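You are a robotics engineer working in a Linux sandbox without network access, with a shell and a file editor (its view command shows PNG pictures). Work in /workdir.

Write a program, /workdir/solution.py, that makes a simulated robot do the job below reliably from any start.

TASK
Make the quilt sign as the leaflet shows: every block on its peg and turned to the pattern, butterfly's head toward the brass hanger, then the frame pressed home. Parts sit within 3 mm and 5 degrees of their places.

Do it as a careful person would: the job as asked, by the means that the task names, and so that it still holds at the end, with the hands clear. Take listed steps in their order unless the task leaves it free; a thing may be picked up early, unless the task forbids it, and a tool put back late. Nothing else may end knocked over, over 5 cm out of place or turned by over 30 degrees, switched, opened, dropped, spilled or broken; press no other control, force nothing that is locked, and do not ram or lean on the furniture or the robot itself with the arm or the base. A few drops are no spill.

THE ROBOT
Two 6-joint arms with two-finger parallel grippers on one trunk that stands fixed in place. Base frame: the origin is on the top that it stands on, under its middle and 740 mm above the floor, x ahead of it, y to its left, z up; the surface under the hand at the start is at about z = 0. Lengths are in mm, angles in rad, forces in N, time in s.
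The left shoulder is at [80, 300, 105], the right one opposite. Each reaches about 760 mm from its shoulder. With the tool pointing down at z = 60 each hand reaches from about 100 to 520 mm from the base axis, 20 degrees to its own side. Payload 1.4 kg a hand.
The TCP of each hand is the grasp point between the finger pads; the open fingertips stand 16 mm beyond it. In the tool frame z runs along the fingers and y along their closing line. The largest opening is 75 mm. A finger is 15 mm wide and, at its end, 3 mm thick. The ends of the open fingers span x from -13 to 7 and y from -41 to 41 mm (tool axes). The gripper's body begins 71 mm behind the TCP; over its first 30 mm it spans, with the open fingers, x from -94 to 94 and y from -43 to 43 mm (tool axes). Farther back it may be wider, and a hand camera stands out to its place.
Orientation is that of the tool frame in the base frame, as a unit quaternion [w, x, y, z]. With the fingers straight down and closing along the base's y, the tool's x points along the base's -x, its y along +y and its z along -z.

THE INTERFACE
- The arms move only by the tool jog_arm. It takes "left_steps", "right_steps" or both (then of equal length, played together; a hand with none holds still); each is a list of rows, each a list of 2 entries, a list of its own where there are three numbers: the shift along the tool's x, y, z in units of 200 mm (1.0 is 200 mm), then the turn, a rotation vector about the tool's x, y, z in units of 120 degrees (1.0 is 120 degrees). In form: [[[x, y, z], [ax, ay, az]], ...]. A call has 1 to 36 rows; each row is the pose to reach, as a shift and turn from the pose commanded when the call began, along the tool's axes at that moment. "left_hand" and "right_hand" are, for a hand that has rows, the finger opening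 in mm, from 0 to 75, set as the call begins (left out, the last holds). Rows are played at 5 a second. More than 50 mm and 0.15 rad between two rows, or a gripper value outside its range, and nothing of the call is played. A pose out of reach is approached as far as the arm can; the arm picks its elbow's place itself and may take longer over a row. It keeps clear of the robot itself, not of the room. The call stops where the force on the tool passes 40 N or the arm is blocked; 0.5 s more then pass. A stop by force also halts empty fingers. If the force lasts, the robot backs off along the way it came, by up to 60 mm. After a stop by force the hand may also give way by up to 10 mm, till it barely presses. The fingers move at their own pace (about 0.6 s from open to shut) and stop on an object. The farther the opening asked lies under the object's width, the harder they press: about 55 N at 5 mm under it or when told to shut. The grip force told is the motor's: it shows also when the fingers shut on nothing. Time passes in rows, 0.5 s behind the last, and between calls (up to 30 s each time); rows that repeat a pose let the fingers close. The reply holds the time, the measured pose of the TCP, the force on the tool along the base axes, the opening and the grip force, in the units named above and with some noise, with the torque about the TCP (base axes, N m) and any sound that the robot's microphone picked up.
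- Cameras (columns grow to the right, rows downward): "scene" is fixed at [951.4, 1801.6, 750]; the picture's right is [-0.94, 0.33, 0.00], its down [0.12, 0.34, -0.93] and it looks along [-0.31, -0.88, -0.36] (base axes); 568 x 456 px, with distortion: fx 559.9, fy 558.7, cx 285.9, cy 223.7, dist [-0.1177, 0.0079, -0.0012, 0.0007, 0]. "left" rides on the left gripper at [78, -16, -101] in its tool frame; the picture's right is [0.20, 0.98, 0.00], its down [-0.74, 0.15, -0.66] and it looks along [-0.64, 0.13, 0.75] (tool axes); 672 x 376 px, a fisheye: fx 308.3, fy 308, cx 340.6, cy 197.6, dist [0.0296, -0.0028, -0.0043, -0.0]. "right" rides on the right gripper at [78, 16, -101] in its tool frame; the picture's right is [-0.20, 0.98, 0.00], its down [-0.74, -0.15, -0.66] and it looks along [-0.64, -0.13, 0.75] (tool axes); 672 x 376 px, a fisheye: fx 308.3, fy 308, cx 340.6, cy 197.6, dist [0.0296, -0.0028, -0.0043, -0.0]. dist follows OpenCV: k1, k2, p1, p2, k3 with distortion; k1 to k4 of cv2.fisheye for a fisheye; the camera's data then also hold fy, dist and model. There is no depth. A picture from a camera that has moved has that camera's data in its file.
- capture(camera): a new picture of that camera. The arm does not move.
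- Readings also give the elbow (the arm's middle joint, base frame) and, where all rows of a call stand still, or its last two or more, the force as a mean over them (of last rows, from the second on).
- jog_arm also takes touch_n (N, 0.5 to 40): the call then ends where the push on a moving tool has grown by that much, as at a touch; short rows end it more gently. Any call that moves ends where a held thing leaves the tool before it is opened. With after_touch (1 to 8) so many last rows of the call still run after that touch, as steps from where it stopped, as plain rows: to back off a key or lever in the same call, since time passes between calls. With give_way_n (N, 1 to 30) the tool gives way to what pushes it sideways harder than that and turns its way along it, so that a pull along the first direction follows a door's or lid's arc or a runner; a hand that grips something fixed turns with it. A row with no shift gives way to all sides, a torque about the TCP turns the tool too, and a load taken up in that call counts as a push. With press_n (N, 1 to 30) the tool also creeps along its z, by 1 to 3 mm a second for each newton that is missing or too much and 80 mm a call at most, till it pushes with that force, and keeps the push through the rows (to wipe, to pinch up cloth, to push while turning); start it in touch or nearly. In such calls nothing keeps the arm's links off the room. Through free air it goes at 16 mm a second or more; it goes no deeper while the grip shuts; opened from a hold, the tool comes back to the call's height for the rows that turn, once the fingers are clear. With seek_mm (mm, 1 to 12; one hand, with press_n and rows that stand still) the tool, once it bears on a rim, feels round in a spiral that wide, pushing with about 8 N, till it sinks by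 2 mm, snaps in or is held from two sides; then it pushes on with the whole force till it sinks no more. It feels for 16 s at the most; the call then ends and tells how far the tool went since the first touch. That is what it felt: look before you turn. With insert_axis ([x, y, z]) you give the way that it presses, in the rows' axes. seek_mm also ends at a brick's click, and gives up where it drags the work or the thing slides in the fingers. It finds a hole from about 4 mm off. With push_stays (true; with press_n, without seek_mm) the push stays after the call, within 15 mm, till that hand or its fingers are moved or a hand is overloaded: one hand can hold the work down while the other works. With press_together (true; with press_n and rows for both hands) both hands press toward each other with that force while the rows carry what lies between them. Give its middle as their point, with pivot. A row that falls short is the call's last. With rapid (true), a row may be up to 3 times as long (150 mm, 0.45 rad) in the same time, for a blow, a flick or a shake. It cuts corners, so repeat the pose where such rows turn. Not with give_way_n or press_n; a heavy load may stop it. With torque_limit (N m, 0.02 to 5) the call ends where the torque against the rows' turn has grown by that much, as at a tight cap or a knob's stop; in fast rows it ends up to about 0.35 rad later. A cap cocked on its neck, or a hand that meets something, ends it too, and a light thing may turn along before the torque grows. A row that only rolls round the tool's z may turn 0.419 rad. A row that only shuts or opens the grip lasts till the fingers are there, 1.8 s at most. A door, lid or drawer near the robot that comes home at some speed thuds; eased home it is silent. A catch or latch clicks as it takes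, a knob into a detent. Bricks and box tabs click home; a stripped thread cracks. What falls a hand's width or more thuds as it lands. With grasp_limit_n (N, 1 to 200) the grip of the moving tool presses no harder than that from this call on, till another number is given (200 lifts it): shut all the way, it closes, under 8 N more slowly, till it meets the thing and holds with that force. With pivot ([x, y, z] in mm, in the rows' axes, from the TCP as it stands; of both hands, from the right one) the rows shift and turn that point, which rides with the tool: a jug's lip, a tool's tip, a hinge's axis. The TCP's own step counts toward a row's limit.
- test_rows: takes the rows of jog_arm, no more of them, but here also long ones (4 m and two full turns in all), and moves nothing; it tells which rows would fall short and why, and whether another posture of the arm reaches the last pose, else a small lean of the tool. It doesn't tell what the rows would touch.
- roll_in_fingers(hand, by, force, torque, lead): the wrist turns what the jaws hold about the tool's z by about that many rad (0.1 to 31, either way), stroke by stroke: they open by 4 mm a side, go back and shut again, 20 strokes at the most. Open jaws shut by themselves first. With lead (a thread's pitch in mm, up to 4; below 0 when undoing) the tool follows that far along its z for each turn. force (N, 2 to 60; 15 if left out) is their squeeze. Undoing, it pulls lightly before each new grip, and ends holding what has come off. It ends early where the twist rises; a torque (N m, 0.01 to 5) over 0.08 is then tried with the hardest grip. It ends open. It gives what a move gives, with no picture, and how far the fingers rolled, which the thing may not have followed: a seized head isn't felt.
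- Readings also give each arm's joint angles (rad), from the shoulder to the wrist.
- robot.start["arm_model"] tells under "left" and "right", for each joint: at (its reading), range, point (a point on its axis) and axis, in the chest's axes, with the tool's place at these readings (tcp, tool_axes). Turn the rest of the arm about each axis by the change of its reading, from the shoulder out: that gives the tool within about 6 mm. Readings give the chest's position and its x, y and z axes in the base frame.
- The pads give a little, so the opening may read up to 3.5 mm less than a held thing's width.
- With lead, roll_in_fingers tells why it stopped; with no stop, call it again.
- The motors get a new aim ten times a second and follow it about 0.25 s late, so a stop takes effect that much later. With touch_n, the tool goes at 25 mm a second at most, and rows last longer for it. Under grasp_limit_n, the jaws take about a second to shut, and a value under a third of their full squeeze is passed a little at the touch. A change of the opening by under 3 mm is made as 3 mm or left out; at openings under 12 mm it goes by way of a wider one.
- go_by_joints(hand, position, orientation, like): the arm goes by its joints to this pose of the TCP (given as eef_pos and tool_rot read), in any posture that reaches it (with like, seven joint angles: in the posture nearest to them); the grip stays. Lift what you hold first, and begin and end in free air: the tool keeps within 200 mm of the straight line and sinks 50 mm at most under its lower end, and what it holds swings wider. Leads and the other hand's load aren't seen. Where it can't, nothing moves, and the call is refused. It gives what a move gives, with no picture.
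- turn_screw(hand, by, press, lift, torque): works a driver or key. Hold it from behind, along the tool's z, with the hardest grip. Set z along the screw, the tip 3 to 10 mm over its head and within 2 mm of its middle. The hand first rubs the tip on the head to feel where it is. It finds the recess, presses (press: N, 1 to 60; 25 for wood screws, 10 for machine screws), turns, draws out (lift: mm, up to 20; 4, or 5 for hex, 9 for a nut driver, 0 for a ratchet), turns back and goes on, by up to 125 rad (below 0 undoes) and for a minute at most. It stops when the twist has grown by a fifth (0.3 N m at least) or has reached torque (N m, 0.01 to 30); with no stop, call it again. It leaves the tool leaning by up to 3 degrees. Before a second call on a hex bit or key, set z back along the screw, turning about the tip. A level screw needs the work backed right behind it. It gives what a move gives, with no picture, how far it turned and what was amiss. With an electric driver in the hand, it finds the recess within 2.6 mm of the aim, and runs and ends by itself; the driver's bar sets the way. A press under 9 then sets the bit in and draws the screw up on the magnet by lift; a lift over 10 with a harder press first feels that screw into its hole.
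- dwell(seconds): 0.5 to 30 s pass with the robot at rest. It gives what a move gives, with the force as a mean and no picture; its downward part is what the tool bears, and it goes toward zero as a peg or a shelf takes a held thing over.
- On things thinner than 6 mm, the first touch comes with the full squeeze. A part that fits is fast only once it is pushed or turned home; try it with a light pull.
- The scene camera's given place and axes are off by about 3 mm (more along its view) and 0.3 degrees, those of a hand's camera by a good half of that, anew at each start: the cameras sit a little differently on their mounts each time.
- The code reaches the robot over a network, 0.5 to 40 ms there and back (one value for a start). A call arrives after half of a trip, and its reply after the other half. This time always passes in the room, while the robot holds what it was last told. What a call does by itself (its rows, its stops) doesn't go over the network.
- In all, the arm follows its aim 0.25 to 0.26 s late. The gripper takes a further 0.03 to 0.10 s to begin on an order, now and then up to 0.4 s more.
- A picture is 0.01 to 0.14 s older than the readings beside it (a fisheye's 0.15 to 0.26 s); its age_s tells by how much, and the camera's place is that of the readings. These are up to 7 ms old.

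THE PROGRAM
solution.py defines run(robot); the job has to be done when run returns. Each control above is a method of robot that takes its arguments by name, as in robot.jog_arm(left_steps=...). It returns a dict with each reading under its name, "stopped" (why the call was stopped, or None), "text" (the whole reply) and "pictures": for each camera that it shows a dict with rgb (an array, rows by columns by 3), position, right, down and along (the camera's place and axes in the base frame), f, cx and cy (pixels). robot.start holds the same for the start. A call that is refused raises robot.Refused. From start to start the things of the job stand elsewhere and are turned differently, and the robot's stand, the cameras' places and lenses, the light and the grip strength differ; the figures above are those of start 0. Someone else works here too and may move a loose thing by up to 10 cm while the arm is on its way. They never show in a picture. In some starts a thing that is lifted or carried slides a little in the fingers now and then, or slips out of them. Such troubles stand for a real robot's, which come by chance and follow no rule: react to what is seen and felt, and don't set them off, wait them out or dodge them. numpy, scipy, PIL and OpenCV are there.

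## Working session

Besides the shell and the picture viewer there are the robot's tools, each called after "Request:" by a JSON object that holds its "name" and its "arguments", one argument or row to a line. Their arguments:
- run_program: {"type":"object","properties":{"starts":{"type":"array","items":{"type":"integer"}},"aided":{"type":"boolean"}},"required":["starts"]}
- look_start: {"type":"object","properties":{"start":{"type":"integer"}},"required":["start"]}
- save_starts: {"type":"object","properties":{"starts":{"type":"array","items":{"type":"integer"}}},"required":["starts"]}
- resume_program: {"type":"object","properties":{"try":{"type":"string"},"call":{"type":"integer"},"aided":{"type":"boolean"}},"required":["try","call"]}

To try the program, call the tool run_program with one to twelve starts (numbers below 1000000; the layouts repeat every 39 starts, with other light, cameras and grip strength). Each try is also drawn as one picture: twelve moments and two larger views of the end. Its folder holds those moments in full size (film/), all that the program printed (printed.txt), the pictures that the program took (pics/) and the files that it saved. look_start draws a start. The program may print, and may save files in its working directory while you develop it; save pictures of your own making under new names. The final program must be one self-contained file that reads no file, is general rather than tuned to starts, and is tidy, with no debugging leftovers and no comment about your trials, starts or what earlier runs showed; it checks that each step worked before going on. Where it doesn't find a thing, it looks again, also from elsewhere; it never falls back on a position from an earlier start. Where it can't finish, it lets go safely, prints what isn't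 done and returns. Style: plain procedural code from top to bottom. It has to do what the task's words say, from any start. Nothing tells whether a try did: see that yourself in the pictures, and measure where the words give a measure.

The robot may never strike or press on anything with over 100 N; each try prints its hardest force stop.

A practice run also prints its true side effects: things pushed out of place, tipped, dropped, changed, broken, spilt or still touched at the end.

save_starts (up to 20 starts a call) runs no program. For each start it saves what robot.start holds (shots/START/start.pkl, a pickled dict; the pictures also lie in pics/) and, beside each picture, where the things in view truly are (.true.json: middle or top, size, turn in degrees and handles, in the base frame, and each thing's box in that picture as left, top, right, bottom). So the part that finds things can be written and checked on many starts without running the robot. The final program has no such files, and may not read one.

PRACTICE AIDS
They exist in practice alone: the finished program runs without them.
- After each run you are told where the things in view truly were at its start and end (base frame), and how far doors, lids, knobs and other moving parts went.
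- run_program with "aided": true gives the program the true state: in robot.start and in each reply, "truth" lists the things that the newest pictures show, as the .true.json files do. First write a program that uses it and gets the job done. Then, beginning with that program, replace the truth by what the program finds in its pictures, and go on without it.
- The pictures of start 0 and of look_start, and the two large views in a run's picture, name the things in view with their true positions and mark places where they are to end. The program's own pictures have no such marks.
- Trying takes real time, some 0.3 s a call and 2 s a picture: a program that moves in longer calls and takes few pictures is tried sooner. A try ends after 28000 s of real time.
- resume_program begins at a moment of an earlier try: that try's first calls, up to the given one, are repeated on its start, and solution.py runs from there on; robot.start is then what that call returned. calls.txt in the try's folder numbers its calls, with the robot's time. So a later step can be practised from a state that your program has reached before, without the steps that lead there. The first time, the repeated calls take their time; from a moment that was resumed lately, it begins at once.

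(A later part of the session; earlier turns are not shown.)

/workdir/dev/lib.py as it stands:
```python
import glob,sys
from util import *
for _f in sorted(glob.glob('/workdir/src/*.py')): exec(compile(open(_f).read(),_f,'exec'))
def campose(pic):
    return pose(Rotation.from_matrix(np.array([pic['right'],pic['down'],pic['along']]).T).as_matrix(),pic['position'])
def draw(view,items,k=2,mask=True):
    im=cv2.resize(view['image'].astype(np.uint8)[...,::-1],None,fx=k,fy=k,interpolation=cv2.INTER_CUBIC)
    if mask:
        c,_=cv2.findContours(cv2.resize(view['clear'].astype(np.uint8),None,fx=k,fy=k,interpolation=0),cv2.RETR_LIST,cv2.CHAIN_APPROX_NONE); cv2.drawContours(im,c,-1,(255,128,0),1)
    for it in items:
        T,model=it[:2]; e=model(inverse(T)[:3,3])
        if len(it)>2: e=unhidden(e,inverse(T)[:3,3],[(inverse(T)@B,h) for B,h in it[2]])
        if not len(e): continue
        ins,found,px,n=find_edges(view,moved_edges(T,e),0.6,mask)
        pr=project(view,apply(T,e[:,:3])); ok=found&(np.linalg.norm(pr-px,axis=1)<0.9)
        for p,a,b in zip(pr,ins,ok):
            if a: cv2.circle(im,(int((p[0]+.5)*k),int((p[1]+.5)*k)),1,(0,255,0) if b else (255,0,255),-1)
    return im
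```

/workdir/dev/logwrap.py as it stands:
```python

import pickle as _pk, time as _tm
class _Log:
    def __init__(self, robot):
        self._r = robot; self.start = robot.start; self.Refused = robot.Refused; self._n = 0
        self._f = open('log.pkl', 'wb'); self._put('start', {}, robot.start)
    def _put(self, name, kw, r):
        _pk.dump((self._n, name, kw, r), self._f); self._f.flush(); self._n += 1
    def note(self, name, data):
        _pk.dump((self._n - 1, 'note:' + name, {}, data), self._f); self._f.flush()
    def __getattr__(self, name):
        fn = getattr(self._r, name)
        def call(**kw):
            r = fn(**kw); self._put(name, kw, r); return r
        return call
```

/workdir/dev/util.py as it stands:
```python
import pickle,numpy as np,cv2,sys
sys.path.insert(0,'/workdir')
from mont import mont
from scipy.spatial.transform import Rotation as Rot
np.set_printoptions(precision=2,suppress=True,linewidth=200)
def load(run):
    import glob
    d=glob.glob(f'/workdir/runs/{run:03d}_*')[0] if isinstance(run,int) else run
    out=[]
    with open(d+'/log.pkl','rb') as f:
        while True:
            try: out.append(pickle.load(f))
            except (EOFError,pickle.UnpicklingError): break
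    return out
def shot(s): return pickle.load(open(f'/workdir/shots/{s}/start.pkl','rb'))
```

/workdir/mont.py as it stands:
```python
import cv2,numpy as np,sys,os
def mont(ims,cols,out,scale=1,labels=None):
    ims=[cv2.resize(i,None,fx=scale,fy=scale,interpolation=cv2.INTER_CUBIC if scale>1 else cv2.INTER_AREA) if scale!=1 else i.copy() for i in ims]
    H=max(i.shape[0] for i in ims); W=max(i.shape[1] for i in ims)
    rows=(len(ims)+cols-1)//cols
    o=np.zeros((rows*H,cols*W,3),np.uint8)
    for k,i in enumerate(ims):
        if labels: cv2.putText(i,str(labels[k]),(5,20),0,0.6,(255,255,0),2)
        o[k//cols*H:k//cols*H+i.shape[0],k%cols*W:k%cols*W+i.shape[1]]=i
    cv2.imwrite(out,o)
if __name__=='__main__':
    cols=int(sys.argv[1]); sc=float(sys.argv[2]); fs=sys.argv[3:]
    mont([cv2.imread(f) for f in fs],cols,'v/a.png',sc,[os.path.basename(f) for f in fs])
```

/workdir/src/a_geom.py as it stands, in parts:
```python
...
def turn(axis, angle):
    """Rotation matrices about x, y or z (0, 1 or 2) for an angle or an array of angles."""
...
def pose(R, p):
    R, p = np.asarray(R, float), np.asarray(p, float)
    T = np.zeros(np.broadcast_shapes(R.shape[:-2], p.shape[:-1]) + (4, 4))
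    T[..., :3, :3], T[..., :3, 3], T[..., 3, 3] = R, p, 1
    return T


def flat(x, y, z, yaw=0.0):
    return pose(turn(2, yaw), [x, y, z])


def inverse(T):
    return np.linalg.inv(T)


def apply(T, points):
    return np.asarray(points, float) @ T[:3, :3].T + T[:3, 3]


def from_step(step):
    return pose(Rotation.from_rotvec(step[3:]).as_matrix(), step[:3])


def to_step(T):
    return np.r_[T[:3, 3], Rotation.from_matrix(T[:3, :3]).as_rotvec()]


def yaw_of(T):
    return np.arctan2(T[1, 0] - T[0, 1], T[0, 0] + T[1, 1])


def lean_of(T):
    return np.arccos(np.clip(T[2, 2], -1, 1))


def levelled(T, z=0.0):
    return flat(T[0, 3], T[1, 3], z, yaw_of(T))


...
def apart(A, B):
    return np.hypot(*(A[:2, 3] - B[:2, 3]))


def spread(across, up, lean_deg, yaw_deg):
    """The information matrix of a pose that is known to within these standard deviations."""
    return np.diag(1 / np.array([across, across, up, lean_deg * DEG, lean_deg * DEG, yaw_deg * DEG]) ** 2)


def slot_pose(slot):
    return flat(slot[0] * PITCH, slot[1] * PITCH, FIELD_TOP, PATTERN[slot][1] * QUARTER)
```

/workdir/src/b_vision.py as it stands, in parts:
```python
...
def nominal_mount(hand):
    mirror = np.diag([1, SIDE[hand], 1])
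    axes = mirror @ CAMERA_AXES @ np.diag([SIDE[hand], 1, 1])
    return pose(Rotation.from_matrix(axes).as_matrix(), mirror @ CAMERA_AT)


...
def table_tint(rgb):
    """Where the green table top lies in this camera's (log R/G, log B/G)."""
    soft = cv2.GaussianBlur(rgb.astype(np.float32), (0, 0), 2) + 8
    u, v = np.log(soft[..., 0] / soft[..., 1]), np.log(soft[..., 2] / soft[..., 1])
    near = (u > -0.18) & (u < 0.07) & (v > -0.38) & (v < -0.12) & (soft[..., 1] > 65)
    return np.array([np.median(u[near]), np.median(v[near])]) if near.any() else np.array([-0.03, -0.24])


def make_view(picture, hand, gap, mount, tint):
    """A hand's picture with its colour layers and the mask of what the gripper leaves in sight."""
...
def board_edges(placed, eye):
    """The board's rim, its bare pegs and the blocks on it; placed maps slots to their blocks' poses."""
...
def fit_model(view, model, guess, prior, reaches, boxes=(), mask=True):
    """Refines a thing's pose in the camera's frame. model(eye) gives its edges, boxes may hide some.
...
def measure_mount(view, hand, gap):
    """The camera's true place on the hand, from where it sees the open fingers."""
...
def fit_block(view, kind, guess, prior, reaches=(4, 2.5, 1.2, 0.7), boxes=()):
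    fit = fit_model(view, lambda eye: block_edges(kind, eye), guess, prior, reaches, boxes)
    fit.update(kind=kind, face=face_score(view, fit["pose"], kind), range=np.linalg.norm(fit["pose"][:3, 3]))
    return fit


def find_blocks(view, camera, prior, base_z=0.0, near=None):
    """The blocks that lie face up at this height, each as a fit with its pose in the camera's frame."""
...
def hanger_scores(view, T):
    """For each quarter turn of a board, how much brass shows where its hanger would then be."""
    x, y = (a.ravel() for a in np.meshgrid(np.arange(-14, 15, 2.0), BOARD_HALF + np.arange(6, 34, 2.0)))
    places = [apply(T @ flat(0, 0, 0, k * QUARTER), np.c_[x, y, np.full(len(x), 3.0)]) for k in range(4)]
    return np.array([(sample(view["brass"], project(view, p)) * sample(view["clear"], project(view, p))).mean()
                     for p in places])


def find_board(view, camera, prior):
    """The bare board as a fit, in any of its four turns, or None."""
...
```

```bash
cd /workdir; cat > src/c_arm.py <<'E'

# ---------------------------------------------------------------- the arms

DOWN = np.diag([-1.0, 1.0, -1.0])
JOINT_LOW = np.array([-2.58, -1.53, 0.04, -1.535, 0.04, -2.058])
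JOINT_HIGH = np.array([3.01, 2.05, 3.05, 1.535, 3.10, 2.058])
HOME_JOINTS = np.array([0.0, 0.44, 1.31, 1.41, QUARTER, 0.0])
JOINT_LAG = np.array([8, 14, 13, 13, 13, 11]) / 1000
DITHER = np.outer([1, 1, -0.8, -0.8, 0.6, 0.6, -0.45, -0.45, 0.3, 0.3, -0.15, -0.15, 0, 0],
                  [0.015, 0.02, -0.02, 0.025, 0.025, 0.025])

# The calibration: for each arm six joint offsets, a shift and a lean of its foot; then the board's x, y, yaw.
ARM_TERMS = {"left": slice(0, 11), "right": slice(11, 22)}
BOARD_TERMS = slice(22, 25)
ARM_DOUBT = np.r_[np.array([0.7, 0.5, 0.7, 2.5, 2.5, 2.5]) * DEG, 1.5, 1.5, 1.5, 0.3 * DEG, 0.7 * DEG]


def foot(hand):
    return np.array([60.0, 300.0 * SIDE[hand], 104.9])


def forward(hand, q):
    """The tool's pose for the six joint angles."""
    s, q = SIDE[hand], np.moveaxis(np.asarray(q, float), -1, 0)
    return (pose(turn(2, -s * q[0]), foot(hand)) @ pose(turn(1, q[1]), [20, 0, 0])
            @ pose(turn(1, q[2] - QUARTER), [0, 0, 264]) @ pose(turn(1, q[3] - QUARTER), [245, 0, 60])
            @ pose(turn(0, s * (q[4] - QUARTER)) @ turn(2, s * q[5]) @ DOWN, [0, 0, -74]) @ flat(44, 0, 166.25))


def backward(hand, T):
    """The six joint angles for a pose of the tool, NaN where it is out of reach."""
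    s, R = SIDE[hand], T[..., :3, :3]
    x, y, z = np.moveaxis(T[..., :3, 3] - R @ [44, 0, 166.25] - foot(hand), -1, 0)
    azimuth = np.arctan2(y, x)
    M = turn(2, -azimuth) @ R @ DOWN
    pitch = np.arctan2(M[..., 0, 2], M[..., 2, 2])
    out, up = np.hypot(x, y) - 20 + 74 * np.sin(pitch), z + 74 * np.cos(pitch)
    span, upper, lower = np.hypot(out, up), 264.0, np.hypot(245, 60)
    with np.errstate(invalid="ignore"):
        shoulder = np.arctan2(out, up) - np.arccos((upper ** 2 + span ** 2 - lower ** 2) / (2 * upper * span))
        elbow = np.pi - np.arccos((upper ** 2 + lower ** 2 - span ** 2) / (2 * upper * lower)) + np.arctan2(60, 245)
    return np.stack([-s * azimuth, shoulder, elbow, pitch + np.pi - shoulder - elbow,
                     QUARTER - s * np.arcsin(M[..., 1, 2]), s * np.arctan2(M[..., 1, 0], M[..., 1, 1])], -1)


def joint_margin(q):
    """How far, in rad, the nearest joint is from its stop or the elbow from being stretched."""
    margins = np.minimum(q - JOINT_LOW, JOINT_HIGH - q).min(-1)
    return np.nan_to_num(np.minimum(margins, (q[..., 2] - 0.45) / 2), nan=-1.0)


def foot_error(hand, terms):
    home = (forward(hand, HOME_JOINTS) - forward(hand, HOME_JOINTS + terms[:6]))[:3, 3]
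    return flat(*foot(hand)) @ from_step(np.r_[terms[6:9] + home, terms[9:11], 0]) @ flat(*-foot(hand))


def true_tool(hand, q, calibration):
    terms = calibration[ARM_TERMS[hand]]
    return foot_error(hand, terms) @ forward(hand, q + terms[:6])


def joints_for(job, hand, T):
    terms = job["calibration"][ARM_TERMS[hand]]
    return backward(hand, inverse(foot_error(hand, terms)) @ T) - terms[:6]


def joints_now(job, hand):
    """The joint angles, taken from the tool's read pose, which has more digits than their own readings."""
    w, x, y, z = job["reading"][hand + "_tool_rot"]
    q = backward(hand, pose(Rotation.from_quat([x, y, z, w]).as_matrix(), job["reading"][hand + "_eef_pos"]))
    read = np.delete(job["reading"][hand + "_joint angles"], 2)
    return read


def tool_now(job, hand):
    return true_tool(hand, joints_now(job, hand), job["calibration"])


def gap_now(job, hand):
    return float(job["reading"][hand + "_finger_gap"])


def tool_pose(x, y, z, heading, tilt=0.0):
    """The tool with its fingertips at this place, its front toward the heading, tipped forward by tilt."""
    return pose(turn(2, heading) @ turn(1, -np.asarray(tilt)) @ DOWN, np.stack(np.broadcast_arrays(x, y, z), -1)) @ flat(*-TIP)


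def board_pose(calibration):
    x, y, yaw = calibration[BOARD_TERMS]
    return flat(x, y, 0, yaw)


def calibrate(job, hand, q, fit):
    """Kalman update of the calibration from a fit of the board or of a thing that lies flat on the table."""
    def mismatch(calibration):
        seen = true_tool(hand, q, calibration) @ job["mount"][hand] @ fit["pose"]
        return to_step(inverse(board_pose(calibration) if fit["kind"] == "board" else levelled(seen)) @ seen)[told]

    if fit["kind"] == "board":
        told, slack = np.arange(6), spread(0.7, 0.5, 0.12, 0.12)
    else:
        told, slack = np.arange(2, 5), spread(1, 0.5 + 2e-5 * fit["range"] ** 2, 1.0, 1.0)
    noise = (4 * inverse(fit["info"] + 1e-6 * np.eye(6)) + inverse(slack))[np.ix_(told, told)]
    before, doubt = job["calibration"], job["doubt"]
    estimate = before
    for _ in range(2):
        error = mismatch(estimate)
        H = np.array([mismatch(estimate + 1e-5 * nudge) - error for nudge in np.eye(len(before))]).T / 1e-5
        error, total = error + H @ (before - estimate), H @ doubt @ H.T + noise
        gain = doubt @ H.T @ inverse(total)
        estimate = before - gain @ error
    if error @ inverse(total) @ error < 12 * len(told):
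        job["calibration"], job["doubt"] = estimate, doubt - gain @ total @ gain.T
        return True
    return False


def follow(job, hand, joints, gap=None, **options):
    """Plays rows of joint angles. Gives the reason where the call was stopped."""
    joints = np.clip(joints, JOINT_LOW, JOINT_HIGH)
    for first in range(0, len(joints), 36):
        part = joints[first:first + 36]
        steps = [to_step(T) for T in inverse(forward(hand, job["command"][hand])) @ forward(hand, part)]
        options[hand + "_steps"] = [[(s[:3] / 200).tolist(), (s[3:] / (120 * DEG)).tolist()] for s in steps]
        if gap is not None:
            options[hand + "_hand"] = float(gap)
        job["reading"] = job["robot"].jog_arm(**options)
        job["command"][hand] = joints_now(job, hand) if job["reading"]["stopped"] else part[-1]
        if job["reading"]["stopped"]:
            return job["reading"]["stopped"]
    return None


def in_rows(hand, joints, mm, rad):
    """Rows along a way of joint angles, at most so far apart."""
    joints = np.asarray(joints)
    fine = np.vstack([np.linspace(a, b, 20, endpoint=False) for a, b in zip(joints, joints[1:])] + [joints[-1:]])
    T = forward(hand, fine)
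    turns = Rotation.from_matrix(T[:-1, :3, :3].transpose(0, 2, 1) @ T[1:, :3, :3]).magnitude()
    length = np.r_[0, np.cumsum(np.maximum(np.linalg.norm(np.diff(T[:, :3, 3], axis=0), axis=1) / mm, turns / rad) + 1e-9)]
    marks = np.linspace(0, length[-1], int(np.ceil(length[-1])) + 1)[1:]
    return np.stack([np.interp(marks, length, angles) for angles in fine.T], -1)
E
cat > dev/x0.py <<'E'
np.set_printoptions(precision=2,suppress=True,linewidth=200)
_F=open('notes.txt','w')
def say(*a): print(*a,file=_F,flush=True)
def newjob(robot):
    robot=_Log(robot)
    job=dict(robot=robot,reading=robot.start,command={},mount={},tint={},calibration=np.zeros(25),doubt=np.diag(np.r_[ARM_DOUBT,ARM_DOUBT,100,100,1]**2),board=False,placed={})
    for h in HANDS:
        p=robot.start['pictures'][h]; job['tint'][h]=table_tint(p['rgb'])
        job['mount'][h]=measure_mount(make_view(p,h,75,nominal_mount(h),job['tint'][h]),h,75)[0]
        job['command'][h]=joints_now(job,h)
    return job
def sync(job,h,T):
    q=joints_for(job,h,T); R=forward(h,q); x,y,z,w=Rotation.from_matrix(R[:3,:3]).as_quat()
    job['reading']=job['robot'].go_by_joints(hand=h,position=R[:3,3].tolist(),orientation=[w,x,y,z]); job['command'][h]=q
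def show(job,h,tag,T=None):
    r=job['reading']; e=to_step(inverse(T)@tool_now(job,h)) if T is not None else np.zeros(6)
    say(tag,'call',job['robot']._n-1,'t',r['clock'],'tip',apply(tool_now(job,h),TIP),'err',(T[:3,:3]@e[:3] if T is not None else ''),np.degrees(e[3:]),'qerr',((joints_now(job,h)-job['command'][h])*1000).round(0),'F',r[h+'_ft_force'],'gap',r[h+'_finger_gap'],r[h+'_finger_force'],r['stopped'] or '')
def go(job,h,T,dither=False,mm=30,hold=2,tag='go',**kw):
    q=joints_for(job,h,T); rows=in_rows(h,[job['command'][h],q],mm,0.13)
    rows=np.vstack([rows,q+DITHER if dither else [q]*hold]) if (hold or dither) else rows
    s=follow(job,h,rows,**kw); show(job,h,tag,T); return s
def snap(job,h,blocks=True):
    p=job['robot'].capture(camera=h)['pictures'][h]
    v=make_view(p,h,gap_now(job,h),job['mount'][h],job['tint'][h]); q=joints_now(job,h)
    C=lambda:tool_now(job,h)@job['mount'][h]
    a=ARM_TERMS[h]; job['doubt'][a,a]+=np.diag(ARM_DOUBT*0.04)**2
    if not job['board']:
        b=find_board(v,C(),spread(20,15,4,10))
        if b:
            sc=hanger_scores(v,b['pose'])
            if sc.max()>0.2:
                W=C()@b['pose']@flat(0,0,0,sc.argmax()*QUARTER); job['calibration'][BOARD_TERMS]=[W[0,3],W[1,3],yaw_of(W)]; job['board']=True
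    v['board']=None
    if job['board']:
        G=inverse(C())@board_pose(job['calibration'])
        b=fit_model(v,lambda e:board_edges(job['placed'],e),G,spread(10,10,3,3),(6,4,2.5,1.2,0.7),boxes=job.get('hide',()))
        b.update(kind='board')
        if b['share']>0.7 and b['count']>40:
            e=to_step(inverse(G)@b['pose']); ok=calibrate(job,h,q,b); v['board']=b
            say('  board',b['share'].round(2),b['count'],'innov',e[:3],np.degrees(e[3:]),ok)
    v['blocks']=[]
    if blocks:
        for f in find_blocks(v,C(),spread(10,8,3,10)):
            if f['table']>0.3: calibrate(job,h,q,f); v['blocks'].append(f)
    v['camera']=C()
    return v
E
cat > dev/x1.py <<'E'
def inhand(job,h,v,kind,G):
    f=fit_block(v,kind,inverse(job['mount'][h])@inverse(G),spread(3,3,4,4)); H=job['mount'][h]@f['pose']
    e=to_step(G@H); say('  inhand',f['share'].round(2),f['count'],f['face'],e[:3],np.degrees(e[3:]),'sd',np.sqrt(np.diag(inverse(f['info']+1e-6*np.eye(6))))*[1,1,1,57,57,57]); return inverse(H)
def pick(job,h,kind,xy,want,depth):
    d=np.array(xy)-foot(h)[:2]; az=np.arctan2(d[1],d[0]); job['hide']=()
    go(job,h,tool_pose(*xy,80,az),gap=64); v=snap(job,h)
    near=lambda v:min([v['camera']@f['pose'] for f in v['blocks'] if f['kind']==kind],key=lambda W:np.hypot(*(W[:2,3]-xy)))
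    W=near(v); say('block',W[:3,3],np.degrees(yaw_of(W)),np.degrees(lean_of(W)))
    def cost(k):
        G=tool_pose(0,0,BLOCK_TOP-depth,k*QUARTER)
        return -min(joint_margin(joints_for(job,h,levelled(W)@G))+0.01*0,joint_margin(joints_for(job,h,want@G)))+0.05*abs(joints_for(job,h,want@G)[5])
    G=tool_pose(0,0,BLOCK_TOP-depth,min(range(4),key=cost)*QUARTER)
    go(job,h,flat(0,0,45)@levelled(W)@G); go(job,h,flat(0,0,20)@levelled(W)@G,True); W=near(snap(job,h)); say('block',W[:3,3],np.degrees(yaw_of(W)),np.degrees(lean_of(W)))
    go(job,h,levelled(W)@G,True,8); v=snap(job,h); W=near(v); say('block',W[:3,3],np.degrees(yaw_of(W)),np.degrees(lean_of(W))); inhand(job,h,v,kind,G)
    follow(job,h,[job['command'][h]]*5,gap=0); show(job,h,'shut'); inhand(job,h,snap(job,h,False),kind,G)
    go(job,h,flat(0,0,45)@levelled(W)@G,mm=15); G=inhand(job,h,snap(job,h,False),kind,G)
    job['hide']=[box(inverse(job['mount'][h])@inverse(G),BLOCK_HALF,BLOCK_TOP)]
    return G
def place(job,h,slot,G,off=(0,0),mode=0):
    kind=PATTERN[slot][0]; S=lambda:board_pose(job['calibration'])@flat(*off,0)@slot_pose(slot)
    def rel(v,G):
        B=inverse(v['board']['pose'])@inverse(job['mount'][h])@inverse(G); e=to_step(inverse(slot_pose(slot))@B); say('  block in slot frame',slot_pose(slot)[:3,:3]@e[:3],np.degrees(e[3:]))
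    go(job,h,flat(0,0,35)@S()@G); go(job,h,flat(0,0,24)@S()@G,True); v=snap(job,h,False); G=inhand(job,h,v,kind,G); rel(v,G)
    go(job,h,flat(0,0,16)@S()@G,True); v=snap(job,h,False); G=inhand(job,h,v,kind,G); rel(v,G)
    for z in ((10,6,0,-6) if mode==0 else (4,-4)):
        go(job,h,flat(0,0,z)@S()@G,mode==1,3,tag=f'down{z}'); v=snap(job,h,False); G=inhand(job,h,v,kind,G); rel(v,G)
    follow(job,h,[job['command'][h]]*4,gap=58); show(job,h,'open'); v=snap(job,h,False); G=inhand(job,h,v,kind,G); rel(v,G)
    job['placed'][slot]=slot_pose(slot); job['hide']=()
    go(job,h,flat(0,0,60)@S()@G); v=snap(job,h,False)
    f=fit_block(v,kind,v['board']['pose']@slot_pose(slot),spread(3,3,4,4)); e=to_step(inverse(v['board']['pose']@slot_pose(slot))@f['pose']); say('  placed',f['share'],e[:3],np.degrees(e[3:]))
def run(robot):
    job=newjob(robot); h='left'
    for k,az in enumerate((-40,-5,-75,-40)):
        a=az*DEG; T=tool_pose(60+210*np.cos(a),300+210*np.sin(a),150,a)
        if k==0: sync(job,h,T)
        go(job,h,T); snap(job,h)
    say(np.degrees(job['calibration'][:6]),job['calibration'][6:9],job['calibration'][22:])
    B=lambda s:board_pose(job['calibration'])@slot_pose(s)
    G=pick(job,h,'blue',(269,356),B((-1,1)),6)
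    go(job,h,tool_pose(330,150,110,-QUARTER)); go(job,h,tool_pose(330,30,130,-QUARTER,70*DEG))
    sync(job,'right',tool_pose(400,-130,100,QUARTER,50*DEG)); go(job,'right',tool_pose(380,-50,70,QUARTER,55*DEG)); job['robot'].capture(camera='right')
    go(job,'right',tool_pose(380,-60,130,QUARTER,45*DEG)); job['robot'].capture(camera='right')
    go(job,'right',tool_pose(330,-280,150,0))
    go(job,h,tool_pose(330,150,110,-QUARTER))
    place(job,h,(-1,1),G)
    G=pick(job,h,'red',(396,350),B((0,1)),6); place(job,h,(0,1),G,(2,0),1)
    G=pick(job,h,'red',(475,305),B((-1,0)),6); place(job,h,(-1,0),G,(3.5,-3.5),0)
E
cat > build.sh <<'E'
#!/bin/bash
# usage: build.sh extra files... ; concatenates src and the extras into solution.py
cd /workdir; cat src/*.py "$@" > solution.py; python3 -m py_compile solution.py && rm -rf __pycache__
E
chmod +x build.sh; ./build.sh dev/logwrap.py dev/x0.py dev/x1.py; cd dev; python3 - <<'E'
from lib import *
L=load('/workdir/runs/006_start0'); r=L[2][3]; print(r['text']); print(r['left_joint angles'],r['left_eef_pos'],r['left_tool_rot'])
for T in (tool_pose(330,30,130,-QUARTER,70*DEG),tool_pose(330,150,110,-QUARTER)): print(backward('left',T))
for T in (tool_pose(400,-130,100,QUARTER,50*DEG),tool_pose(380,-50,70,QUARTER,55*DEG),tool_pose(380,-60,130,QUARTER,45*DEG)): print(backward('right',T))
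E
```

```text
clock: 2.7
left_eef_pos: [115.3, 90.1, 168.6]
left_tool_rot: [0.003, 0.611, 0.792, -0.01]
left_ft_force: [1.8, -2.6, 1.1]
left_mean force: [0.98, -2.28, 1.07]
left_wrist_torque: [-0.09, 0.05, -0.07]
left_finger_gap: 75.0
left_finger_force: 0.0
left_joint angles: [1.306, -0.045, 0.0, 1.695, 1.477, 1.559, -0.009]
left_elbow: [62.0, 292.0, 369.0]
right_eef_pos: [398.6, -294.8, 120.9]
right_tool_rot: [-0.009, 0.002, 1.0, 0.005]
right_ft_force: [-0.1, 0.4, 0.3]
right_mean force: [-0.02, 0.19, 0.1]
right_wrist_torque: [-0.02, 0.02, -0.03]
right_finger_gap: 75.0
right_finger_force: 0.0
right_joint angles: [0.009, 0.452, 0.0, 1.288, 1.419, 1.56, 0.012]
right_elbow: [195.0, -299.0, 342.2]
left joints allow a turn about the tool's z of: [2.094, -2.094]
chest position: [0.1, -0.1, 104.9]
chest axes: [[1.0, 0.0, 0.0], [0.0, 1.0, 0.0], [0.0, 0.0, 1.0]]
[1.306, -0.045, 0.0, 1.695, 1.477, 1.559, -0.009] [115.3, 90.1, 168.6] [0.003, 0.611, 0.792, -0.01]
[ 0.4  -0.07  2.23  0.17  0.52 -0.68]
[ 0.62  0.23  1.57  1.35  1.57 -0.95]
[ 0.17  0.23  1.73  0.98  0.71 -1.31]
[ 0.37  0.2   1.97  0.49  0.7  -0.97]
[ 0.41  0.19  1.65  0.92  0.87 -1.01]
```

Request:
{"name": "run_program", "arguments": {
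  "starts": [0],
  "aided": true
}}

```text
start 0: the program ran to its end; ended at 145 s after 98 calls; force stops 0; side effects: none; picture: runs/007_start0/film.png
truly, at the start (base frame, mm): blue quilt block middle [269.0, 356.0, 10.0], turned -164.0 degrees; red quilt block middle [396.0, 350.0, 10.0], turned 106.0 degrees; green quilt block middle [601.0, 285.0, 10.0], turned -148.0 degrees; red quilt block middle [85.0, 94.0, 10.0], turned -2.0 degrees; butterfly block middle [455.0, 459.0, 10.0], turned 55.0 degrees; red quilt block middle [364.0, -226.0, 10.0], turned 65.0 degrees; green quilt block middle [174.0, -35.0, 10.0], turned -100.0 degrees; red quilt block middle [475.0, 305.0, 10.0], turned -60.0 degrees; blue quilt block middle [430.0, 192.0, 10.0], turned 26.0 degrees; quilt sign frame middle [472.0, -86.0, 17.0], turned -142.0 degrees; red enamel paint can middle [304.0, -346.0, 37.0], turned -136.0 degrees; quilt sign board middle [298.0, 127.0, 14.0], turned -135.0 degrees; blue enamel paint can middle [223.0, -400.0, 37.0], turned -148.0 degrees; green enamel paint can middle [173.0, -484.0, 37.0], turned -119.0 degrees; daisy spinner leaflet middle [743.0, -319.0, 133.0], turned 45.0 degrees; quilt sign leaflet middle [792.0, 160.0, 133.0], turned -140.0 degrees
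truly, at the end (base frame, mm): blue quilt block middle [357.0, 138.0, 27.0], turned -45.0 degrees; red quilt block middle [321.0, 104.0, 27.0], turned 45.0 degrees; green quilt block middle [601.0, 285.0, 10.0], turned -148.0 degrees; red quilt block middle [85.0, 94.0, 10.0], turned -2.0 degrees; butterfly block middle [455.0, 459.0, 10.0], turned 55.0 degrees; red quilt block middle [364.0, -226.0, 10.0], turned 65.0 degrees; green quilt block middle [174.0, -35.0, 10.0], turned -100.0 degrees; red quilt block middle [321.0, 173.0, 27.0], turned 135.0 degrees; blue quilt block middle [430.0, 192.0, 10.0], turned 26.0 degrees; quilt sign frame middle [472.0, -86.0, 17.0], turned -142.0 degrees; quilt sign board middle [298.0, 127.0, 14.0], turned -135.0 degrees; red enamel paint can middle [304.0, -346.0, 37.0], turned -136.0 degrees; blue enamel paint can middle [223.0, -400.0, 37.0], turned -148.0 degrees; green enamel paint can middle [173.0, -484.0, 37.0], turned -119.0 degrees; clay pot middle [297.0, -693.0, 55.0], turned 45.0 degrees; daisy spinner leaflet middle [743.0, -319.0, 133.0], turned 45.0 degrees
```

```bash
cd /workdir; cut -c1-210 runs/007_start0/notes.txt | sed 's/  */ /g'
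```

```text
go call 2 t 2.4 tip [224.65 161.24 148.56] err [ 3.86 -3.57 -1.45] [ 0.67 -0.27 0.51] qerr [ -5. 15. -9. -11. -12. -14.] F [1.7, -1.1, 0.4] gap 75.0 0.0 
 board 0.99 177 innov [-0. 0. -2.74] [-3.43 -1.01 0. ] True
go call 4 t 5.2 tip [269.52 281.93 148.72] err [ 0.16 0.07 -1.3 ] [-0.62 -0.53 -0.15] qerr [ 6. -8. 12. -13. 11. 9.] F [-1.8, -0.9, -1.9] gap 75.0 0.0 
 board 0.98 155 innov [-2.14 3.39 -1.2 ] [-0.38 0.15 0.11] True
go call 6 t 8.7 tip [116.68 97.03 149.32] err [ 2.29 0.08 -0.7 ] [ 0.03 -0.72 0.25] qerr [ -9. -9. 9. -13. -1. -13.] F [0.7, 1.4, -0.6] gap 75.0 0.1 
 board 1.0 183 innov [ 1.55 -1.54 -0.09] [-0.18 -0.32 -0.11] True
go call 8 t 11.0 tip [221.87 165.71 149.33] err [ 0.84 0.76 -0.69] [-0.23 -0.6 0.25] qerr [ -1. -9. 10. -11. 3. -6.] F [-2.0, 0.7, -1.8] gap 75.0 0.1 
 board 0.98 169 innov [-0.18 -0.43 0.67] [-0.08 -0.09 0.07] True
[-0.02 -0.3 -0.22 -2.79 0.63 -1.94] [ 0. 0. -0.79] [286.37 137.91 -2.35]
go call 10 t 14.1 tip [267.32 354.04 82. ] err [-1.67 -2.04 2. ] [-0.35 -0.03 0.42] qerr [11. -9. 1. 8. 6. 3.] F [0.1, -1.6, 2.0] gap 64.0 0.2 
 board 1.0 82 innov [-2.14 1.4 -0.82] [-0.1 0.27 0.21] True
block [268.7 356.31 -0.02] -163.49366094253566 2.6468895447953504
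go call 12 t 18.0 tip [267.5 358.79 59.57] err [-1.03 2.42 0.58] [ 0.59 0.39 -0.67] qerr [-8. 9. -9. 11. 5. 4.] F [1.9, 0.5, 0.8] gap 64.0 0.0 
go call 13 t 21.5 tip [270.35 356.27 32.72] err [ 1.64 -0.05 -1.28] [-0.04 0.03 -0.15] qerr [ 1. 8. -2. -7. 1. 4.] F [0.4, -0.3, -1.4] gap 64.0 0.0 
block [268.79 356.03 0.15] -164.14936061179986 0.7284041205626198
go call 15 t 25.9 tip [267.89 355.75 13.08] err [-0.85 -0.25 -0.93] [ 0.24 -0.08 -0.23] qerr [-1. 2. 2. -0. -2. 3.] F [-0.7, 0.3, 0.2] gap 64.0 0.1 
block [269.01 356.06 0.38] -164.15230864787875 0.4569231348886114
 inhand 0.95 63 1.0 [-1.26 -0.05 1.4 ] [-0.17 0.77 -0.24] sd [0.15 0.21 0.23 0.21 0.43 0.19]
shut call 17 t 28.0 tip [267.95 355.72 12.97] err [0. 0. 0.] qerr [-1. 2. 2. -0. -2. 1.] F [-1.7, -0.4, -0.2] gap 46.9 55.1 
 inhand 0.99 50 0.97043586 [0.01 0.25 1.27] [0. 0.77 0.63] sd [0.28 0.3 0.33 0.27 0.71 0.34]
go call 19 t 29.8 tip [268.09 355.76 54.6 ] err [-0.79 -0.25 -4.4 ] [ 0.48 -0.07 -0.12] qerr [ -1. 9. 10. -11. -3. 1.] F [0.5, -0.6, -1.7] gap 46.9 55.3 
 inhand 0.94 48 0.94683903 [0.16 0.18 1.4 ] [0.22 0.56 0.56] sd [0.31 0.3 0.34 0.28 0.79 0.36]
go call 21 t 32.4 tip [331.41 152.62 106.58] err [ 1.31 2.76 -3.44] [-0.36 -0.5 0.25] qerr [-10. -12. 27. -25. -4. -15.] F [-1.2, 1.8, -0.8] gap 46.9 54.9 
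go call 22 t 35.3 tip [331.05 30.6 125.08] err [ 1.06 0.54 -4.69] [ 0.06 0.85 -0.34] qerr [ 1. 13. -7. 17. 10. -14.] F [2.6, -0.5, 0.1] gap 46.9 55.4 
go call 24 t 38.0 tip [380.23 -53.16 67.15] err [ 0.31 -3.05 -2.65] [-0.31 0.8 0.39] qerr [ -5. 10. -11. 25. 6. -14.] F [3.4, 0.0, 1.0] gap 75.0 0.2 
go call 26 t 39.6 tip [378.7 -61.94 121.5 ] err [-1.15 -1.95 -8.52] [-0.67 -0.06 1.28] qerr [ -8. 9. 21. -12. -10. 5.] F [-2.3, 0.0, -3.5] gap 75.0 0.0 
go call 28 t 43.3 tip [ 330.49 -279.14 145.23] err [ 0.73 0.71 -4.74] [-0.46 0.85 -0.63] qerr [ -1. 13. 6. -5. -9. -12.] F [0.6, 0.6, -0.9] gap 75.0 0.1 
go call 29 t 46.2 tip [330.11 150.97 109.04] err [ 0.09 1.2 -0.99] [ 0.07 -0.84 -0.84] qerr [-10. -7. 10. -10. -13. 4.] F [-2.9, 2.0, -1.9] gap 46.9 54.3 
go call 30 t 50.9 tip [354.39 136.08 69.05] err [-1.25 -1.78 4.44] [ 0.4 -0.15 0.69] qerr [ 6. -9. -6. 8. -1. -6.] F [-0.8, -1.1, 1.3] gap 46.9 55.2 
go call 31 t 54.4 tip [354.54 138.93 51.45] err [-0.89 0.99 -2.15] [-0.28 0.16 0.05] qerr [-2. 2. 6. -3. -1. -3.] F [1.5, -0.1, -1.2] gap 46.9 55.1 
 board 0.95 99 innov [0.44 1.12 1.31] [ 0.38 -0.21 -0.2 ] True
 inhand 0.93 47 0.09307154 [ 0.03 -0.08 0.02] [-0.69 -0.58 -0.36] sd [0.27 0.29 0.31 0.25 0.69 0.34]
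 block in slot frame [-0.37 -2.48 20.42] [-0.64 0.07 -0.21]
go call 33 t 58.1 tip [354.31 138.37 44.41] err [-1.14 0.83 -1.18] [-0.26 0.11 -0.18] qerr [-1. -0. 5. -0. 0. 2.] F [1.2, 0.5, 0.0] gap 46.9 54.8 
 board 0.93 103 innov [-0.46 0.8 1.03] [ 0.22 -0.06 0.15] True
 inhand 0.91 46 0.24043483 [-0.07 0.27 -0.28] [0.22 0.09 0.06] sd [0.27 0.29 0.32 0.25 0.7 0.34]
 block in slot frame [ 0.62 -2.15 13.38] [0.18 0.57 0.09]
down10 call 35 t 59.5 tip [355.35 137.57 42.94] err [-0.15 0.16 3.06] [-0.04 -0.2 -0.03] qerr [ 1. -4. -7. 11. 3. 2.] F [1.1, 0.0, 0.8] gap 46.9 54.7 
 board 0.96 105 innov [-0.16 0.22 0.65] [ 0.1 -0.11 -0.04] True
 inhand 0.93 47 0.14268093 [ 0. -0.11 0.15] [-0.05 0.12 0.1 ] sd [0.27 0.28 0.31 0.25 0.67 0.32]
 block in slot frame [ 0.18 -0.43 12.59] [0.26 0.25 0.17]
down6 call 37 t 61.0 tip [355.54 137.88 38.34] err [-0.04 0.34 2.61] [-0.09 -0.25 -0.21] qerr [ 1. -4. -6. 9. 5. 5.] F [0.1, -0.7, 0.8] gap 46.9 54.9 
 board 0.97 107 innov [-0.38 0.11 -0.02] [ 0.02 -0.06 0.04] True
 inhand 0.95 47 0.14821649 [ 0.08 -0. 0.06] [ 0.08 -0.23 -0.06] sd [0.27 0.28 0.31 0.25 0.68 0.32]
 block in slot frame [ 0.11 -0.31 8.74] [ 0.39 -0.12 0.12]
down0 call 39 t 62.6 tip [356.19 137.26 34.66] err [ 0.44 -0.33 4.98] [ 0.4 -0.46 -0.08] qerr [ 2. -12. -5. 7. 5. 4.] F [-0.6, 0.2, 0.5] gap 46.9 55.3 
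 board 0.96 107 innov [-0.08 0.12 -0.16] [-0.06 -0.05 -0.03] True
 inhand 0.95 47 0.22532381 [-0.08 -0.02 -0.08] [-0.11 0.26 0.04] sd [0.27 0.28 0.31 0.25 0.66 0.32]
 block in slot frame [-0.21 0.5 5.18] [ 0.4 -0.19 0.15]
down-6 call 41 t 64.2 tip [355.99 137.34 29.88] err [ 0.3 -0.26 6.13] [ 0.1 -0.34 -0.13] qerr [ 2. -9. -13. 18. 5. 5.] F [0.8, -0.5, 2.7] gap 46.9 55.1 
 board 0.95 106 innov [-0.01 0.12 0.3 ] [ 0.03 -0.03 -0.02] True
 inhand 0.96 49 0.088651314 [-0.09 0.16 -0.19] [0.06 0.24 0.11] sd [0.26 0.26 0.29 0.24 0.67 0.32]
 block in slot frame [-0.35 0.24 -0.34] [0.44 0.17 0.26]
open call 43 t 65.8 tip [355.59 137.5 27.35] err [0. 0. 0.] qerr [ 2. -9. -3. 7. 5. 5.] F [-0.3, -1.0, 0.7] gap 57.9 0.1 
 board 0.97 104 innov [-0.02 0.02 0.3 ] [ 0.02 0.03 -0.04] True
 inhand 0.87 58 0.13513055 [-0.05 0.53 1.82] [-0.09 0.49 0.13] sd [0.17 0.2 0.23 0.2 0.52 0.25]
 block in slot frame [-0.74 -0.13 -1.09] [0.32 0.6 0.41]
go call 45 t 67.5 tip [356.84 137.34 79.83] err [ 1.91 0.06 -8.28] [-1.02 -0.16 -0.15] qerr [ 2. 23. 2. -9. 10. 5.] F [-0.1, -0.4, -1.8] gap 57.9 0.0 
 board 0.97 173 innov [-0.18 -0.01 0.36] [-0.02 -0.08 -0. ] True
 placed 0.9896907216494847 [-0.16 0.89 -1.88] [ 0.27 -0.08 0.16]
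go call 47 t 70.1 tip [395.65 347.56 83.28] err [-0.48 -2.58 3.26] [-0.39 -0.51 -0.25] qerr [ 9. -13. 5. -1. 7. 13.] F [-3.3, -1.0, -1.7] gap 63.8 0.0 
block [396.03 350.76 -1.16] 106.14103620722221 1.1332290271999321
go call 49 t 72.2 tip [396.83 349.61 66.3 ] err [ 0.64 -1.27 7.28] [-0.37 -0.68 0.85] qerr [ 8. -12. -13. 14. 8. -7.] F [-0.2, -1.2, 1.3] gap 63.8 0.1 
go call 50 t 75.7 tip [395.87 349.99 32.32] err [-0.1 -0.7 -1.67] [ 0.16 0.3 -0.01] qerr [ 0. 5. -0. -0. -3. 0.] F [0.7, 0.3, -1.2] gap 63.8 0.1 
block [396.65 349.73 -0.58] 106.17647348282567 0.48696446993209097
go call 52 t 80.0 tip [395.31 350.33 10.8 ] err [-1.21 0.55 -3.19] [-0.3 0.37 -0.02] qerr [-0. 6. 5. -4. 4. 0.] F [1.4, 1.3, 0.0] gap 63.8 0.1 
block [396.85 349.99 -0.08] 106.32842797944153 0.5092361777890991
 inhand 0.92 58 1.0 [-0.77 -1.42 3.05] [-0.03 -0.18 0.15] sd [0.14 0.2 0.21 0.22 0.44 0.19]
shut call 54 t 82.1 tip [395.21 351. 10.69] err [0. 0. 0.] qerr [-2. 8. 3. -2. 4. 0.] F [-1.4, -0.2, -0.2] gap 47.1 54.7 
 inhand 0.74 34 0.9259449 [-0.01 -1.44 2.81] [ 0.18 0.74 -0.39] sd [0.48 0.34 0.37 0.38 1.19 0.52]
go call 56 t 83.9 tip [396.36 350.41 51.2 ] err [-0.22 0.42 -7.77] [-0.3 0.93 0.08] qerr [ 0. 20. 4. -7. 3. -1.] F [-0.1, -0.5, -2.4] gap 47.1 54.9 
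 inhand 0.74 39 0.94084823 [-0.04 -1.08 2.39] [ 1.14 0.23 -0.43] sd [0.39 0.28 0.41 0.36 1.03 0.45]
go call 58 t 86.7 tip [319.03 102.65 62.94] err [ 0.15 0.13 -0.62] [ 0.22 0.58 -0.46] qerr [ -3. 11. -11. 11. -2. 5.] F [4.3, -3.0, 0.8] gap 47.1 55.0 
go call 59 t 90.2 tip [318.87 102.32 50.84] err [-0.14 -0.13 -1.74] [ 0.04 0.09 -0. ] qerr [ 0. 3. 4. -5. -0. 0.] F [0.4, 0.2, -1.0] gap 47.1 55.1 
 board 0.99 117 innov [-0.05 -0.5 0.57] [-0.09 0.03 0.04] True
 inhand 0.75 40 1.0 [0.06 0.13 0.65] [-0.52 -0.06 0.2 ] sd [0.27 0.28 0.44 0.32 0.79 0.3 ]
 block in slot frame [ 2.21 0.26 22.42] [-0.53 0.02 0.16]
go call 61 t 93.9 tip [318.55 102.79 42.9 ] err [-0.49 0.57 -1.04] [ 0.2 0.1 -0.18] qerr [-2. 0. 4. -2. -3. 1.] F [-0.6, 0.6, -0.2] gap 47.1 54.8 
 board 0.97 116 innov [ 0.15 -0.01 0.04] [0.02 0.09 0.04] True
 inhand 0.9 46 1.0 [-0.02 0.24 0.67] [-0.23 0.18 -0.05] sd [0.28 0.29 0.35 0.25 0.73 0.34]
 block in slot frame [ 1.88 -1.01 15.57] [-0.11 0.47 0.09]
down4 call 63 t 98.3 tip [320.35 102.12 35.58] err [0.93 0.08 4.29] [-0.42 -0.35 0.12] qerr [ 1. -8. -7. 8. 6. -1.] F [3.1, -2.6, 2.7] gap 47.1 54.3 
 board 0.99 116 innov [0.24 0.64 0.24] [ 0.33 0.02 -0.02] True
 inhand 0.93 47 1.0 [0.05 0.04 0.1 ] [ 0.01 -0.09 0.01] sd [0.26 0.28 0.33 0.25 0.65 0.32]
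 block in slot frame [0.78 0.22 7.89] [-0. -0.49 -0.09]
down-4 call 65 t 102.4 tip [319.8 102.81 34.9 ] err [ 0.31 0.84 11.7 ] [-0.55 -0.61 0.11] qerr [ 1. -23. -16. 27. 8. -1.] F [-0.1, -1.0, 7.2] gap 47.1 54.8 
 board 0.98 115 innov [ 0.25 -0.25 -0.16] [ 0.02 -0.01 0.03] True
 inhand 0.93 47 1.0 [-0. -0. -0.01] [ 0.03 0.07 -0. ] sd [0.26 0.29 0.33 0.25 0.66 0.32]
 block in slot frame [0.72 0.17 7.87] [-0.56 -0.5 -0.14]
open call 67 t 103.8 tip [317.51 99.53 33.94] err [0. 0. 0.] qerr [ 6. -21. -15. 25. -4. 4.] F [0.9, -1.9, 5.2] gap 57.9 0.0 
 board 0.94 112 innov [-1.63 0.41 -0.13] [0.17 0.11 0.06] True
 inhand 0.87 52 1.0 [ 6.46 0.24 -4.45] [ 1.62 -5.65 -0.27] sd [0.2 0.24 0.28 0.23 0.59 0.26]
 block in slot frame [0.2 0.07 2.27] [ 1.17 -5.36 -0.45]
go call 69 t 105.5 tip [314.78 97.75 85.19] err [-0.8 -1.09 -6.95] [-0.55 0.89 0.03] qerr [ 9. 14. 10. -11. 12. 8.] F [-1.1, 0.3, -0.9] gap 58.1 0.0 
 board 0.93 183 innov [-0.23 -1.15 0.42] [-0.29 -0.21 -0.03] True
 placed 0.9536082474226805 [0.35 3.84 5.09] [ 4.55 -1.52 0.18]
go call 71 t 108.3 tip [503.71 304.52 81.68] err [26.8 -0.34 1.32] [ 0.51 -6.92 0.41] qerr [ -1. -11. -0. 6. -10. -7.] F [-4.5, -0.5, 0.4] gap 64.0 0.1 
block [477.72 306.63 0.85] -59.02276061381832 1.6994099146670505
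go call 73 t 111.0 tip [478.1 304.13 54.06] err [ 0.49 -2.4 -4.93] [-0. 0.53 1.02] qerr [ 5. 14. -3. -2. -4. -13.] F [3.3, 0.7, 0.0] gap 64.0 0.1 
go call 74 t 114.6 tip [477.4 306.68 30.12] err [-0.19 0.13 -3.86] [-0. 0.53 -0.07] qerr [-2. 10. -1. -1. -4. -1.] F [0.9, 0.2, -0.8] gap 64.0 0.1 
block [475.09 305.42 0.84] -59.48059471828436 0.5517068735660413
go call 76 t 119.0 tip [474.38 305.73 12.69] err [-0.66 0.27 -1.3 ] [-0.2 0.07 -0.07] qerr [ 0. 0. 5. -2. 3. 1.] F [1.1, 0.0, 0.7] gap 64.0 0.1 
block [475.52 304.53 0.52] -59.34005302216346 0.28202012030915274
 inhand 0.89 56 1.0 [1.58 0.54 1.94] [0.39 0.18 0.14] sd [0.18 0.22 0.24 0.23 0.51 0.24]
shut call 78 t 121.1 tip [474.55 305.79 12.73] err [0. 0. 0.] qerr [ 0. 0. 4. -2. 3. -1.] F [0.8, -0.1, -0.8] gap 46.9 55.6 
 inhand 0.91 42 0.8437708 [ 0.41 -0.08 2.62] [-0.37 -0.3 -0.02] sd [0.29 0.33 0.35 0.28 0.67 0.33]
go call 80 t 122.9 tip [475.36 305.74 52.51] err [-0.04 1.18 -6.48] [-0.3 0.33 0.06] qerr [ -2. 7. 14. -14. 2. -3.] F [-1.9, -0.4, -1.1] gap 46.9 55.2 
 inhand 0.98 51 1.0 [0.22 0.29 2.21] [-0.07 0.15 0.17] sd [0.27 0.29 0.32 0.26 0.67 0.33]
go call 82 t 128.5 tip [315.99 174.25 62.17] err [-0.4 2.01 -1.63] [ 0.79 -0.16 -0.91] qerr [-5. 11. -6. 9. 0. 11.] F [2.4, -0.3, 0.7] gap 46.9 54.8 
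go call 83 t 132.0 tip [316.55 172.78 52.2 ] err [ 0. 0.62 -0.59] [ 0.06 -0. -0.11] qerr [-2. 1. 2. -1. 0. 0.] F [0.3, -0.3, 0.7] gap 46.9 55.7 
 board 0.97 140 innov [ 0.1 -0.35 -0.39] [-0.04 0.11 -0.19] True
 inhand 0.97 50 0.94225943 [-0.04 0.13 -0.13] [0.22 0.15 0.09] sd [0.25 0.28 0.32 0.25 0.64 0.31]
 block in slot frame [ 3.02 -3.75 23.58] [0.34 0.13 0.38]
go call 85 t 135.7 tip [315.71 173.09 44.08] err [-0.84 0.87 -0.83] [ 0.24 0.05 -0.16] qerr [0. 0. 3. 0. 2. 3.] F [1.0, 0.4, 0.3] gap 46.9 55.5 
 board 0.89 126 innov [ 0.19 -0.45 0.06] [-0.09 0.13 -0.06] True
 inhand 1.0 51 0.9580284 [-0.15 -0.04 0.11] [0.03 0.34 0.13] sd [0.25 0.25 0.28 0.23 0.64 0.31]
 block in slot frame [ 3.16 -4.32 15.11] [0.11 0.19 0.35]
down10 call 87 t 137.3 tip [316.11 172.83 41.67] err [-0.39 0.64 2.86] [ 0.03 -0.06 -0.32] qerr [-1. -4. -7. 12. -1. 4.] F [-1.1, -1.0, 0.9] gap 46.9 55.0 
 board 0.92 133 innov [ 0.25 -0.22 -0.4 ] [-0.07 0.05 -0.04] True
 inhand 1.0 51 0.9275545 [ 0.02 0.02 -0.04] [-0. -0.01 -0.01] sd [0.25 0.24 0.27 0.23 0.63 0.31]
 block in slot frame [ 3.1 -4.09 13.17] [0.09 0.03 0.34]
down6 call 89 t 138.8 tip [317.88 172.47 38.86] err [1.28 0.32 4.02] [-0.24 0.11 -0.38] qerr [ -3. -4. -12. 11. 1. 4.] F [0.8, -0.6, 2.5] gap 46.9 55.0 
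 board 0.93 139 innov [-0.67 -0.02 0.32] [0.14 0.3 0.06] True
 inhand 1.0 51 0.944485 [ 0.09 -0.06 0.06] [-0.05 -0.25 -0.1 ] sd [0.25 0.25 0.29 0.24 0.63 0.31]
 block in slot frame [ 2.78 -2.65 9.52] [ 0.13 -0.15 0.22]
down0 call 91 t 140.2 tip [319.88 171.1 36.11] err [ 3.14 -0.99 7.34] [-0.64 0.47 -0.08] qerr [ 0. -8. -20. 16. 6. 2.] F [1.0, -0.2, 3.4] gap 46.9 55.4 
 board 0.96 144 innov [0.8 0.43 0.18] [ 0.18 0.04 -0.14] True
 inhand 0.99 50 0.97854644 [ 0.04 0.03 -0.05] [ 0. -0.11 -0.01] sd [0.25 0.26 0.29 0.24 0.64 0.31]
 block in slot frame [ 0.97 -0.77 7.05] [-0.43 0.35 0.21]
down-6 call 93 t 141.6 tip [319.79 172.01 35.61] err [ 3.06 -0.16 12.79] [-0.34 0.56 -0.15] qerr [ -1. -13. -37. 43. 8. 2.] F [1.5, -1.8, 9.7] gap 46.9 55.0 
 board 0.93 139 innov [ 0.31 -0.77 -0.31] [-0.11 0.07 -0.1 ] True
 inhand 0.98 51 0.9562243 [-0.03 0.07 -0.04] [0.06 0.04 0.01] sd [0.25 0.25 0.28 0.24 0.64 0.31]
 block in slot frame [ 0.92 -0.37 6.97] [-0.43 0.49 0.25]
open call 95 t 143.1 tip [319.73 172.72 35.58] err [0. 0. 0.] qerr [ -3. -23. -25. 32. 8. 2.] F [-1.1, -1.2, 8.5] gap 57.6 0.0 
 board 0.89 129 innov [ 0.34 -0.23 -0.18] [ 0.05 -0.13 0.08] True
 inhand 0.96 62 1.0 [-1.1 0.85 -8.39] [ 1.5 -0.85 -0.22] sd [0.17 0.21 0.26 0.24 0.5 0.2 ]
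 block in slot frame [ 1.22 0.1 -1.41] [0.78 0.04 0. ]
go call 97 t 144.7 tip [314.62 173.8 92.84] err [-1.01 0.41 -4.46] [ 0.4 -0.48 0.29] qerr [-3. 4. 12. -8. -7. -8.] F [0.6, 0.7, -1.4] gap 57.9 0.0 
 board 0.92 214 innov [ 0.47 -0.83 -0.47] [-0.27 0.05 -0.11] True
 placed 0.9629629629629629 [-0.6 2.15 -3.4 ] [ 1.99 0.55 -0.03]
```

```bash
cd /workdir/dev; cat >> util.py <<'E'
def pics(d,ns):
    L={n:r for n,name,kw,r in load(d) if name=='capture'}
    return [list(L[n]['pictures'].values())[0]['rgb'][...,::-1] for n in ns]
E
python3 - <<'E'
from lib import *
ns=(25,27,20,34,62,66,68,70,96)
mont([i[:330,140:560] for i in pics('/workdir/runs/007_start0',ns)],3,'/workdir/v/a.png',1.5,ns)
E
```

```text
(no output)
```

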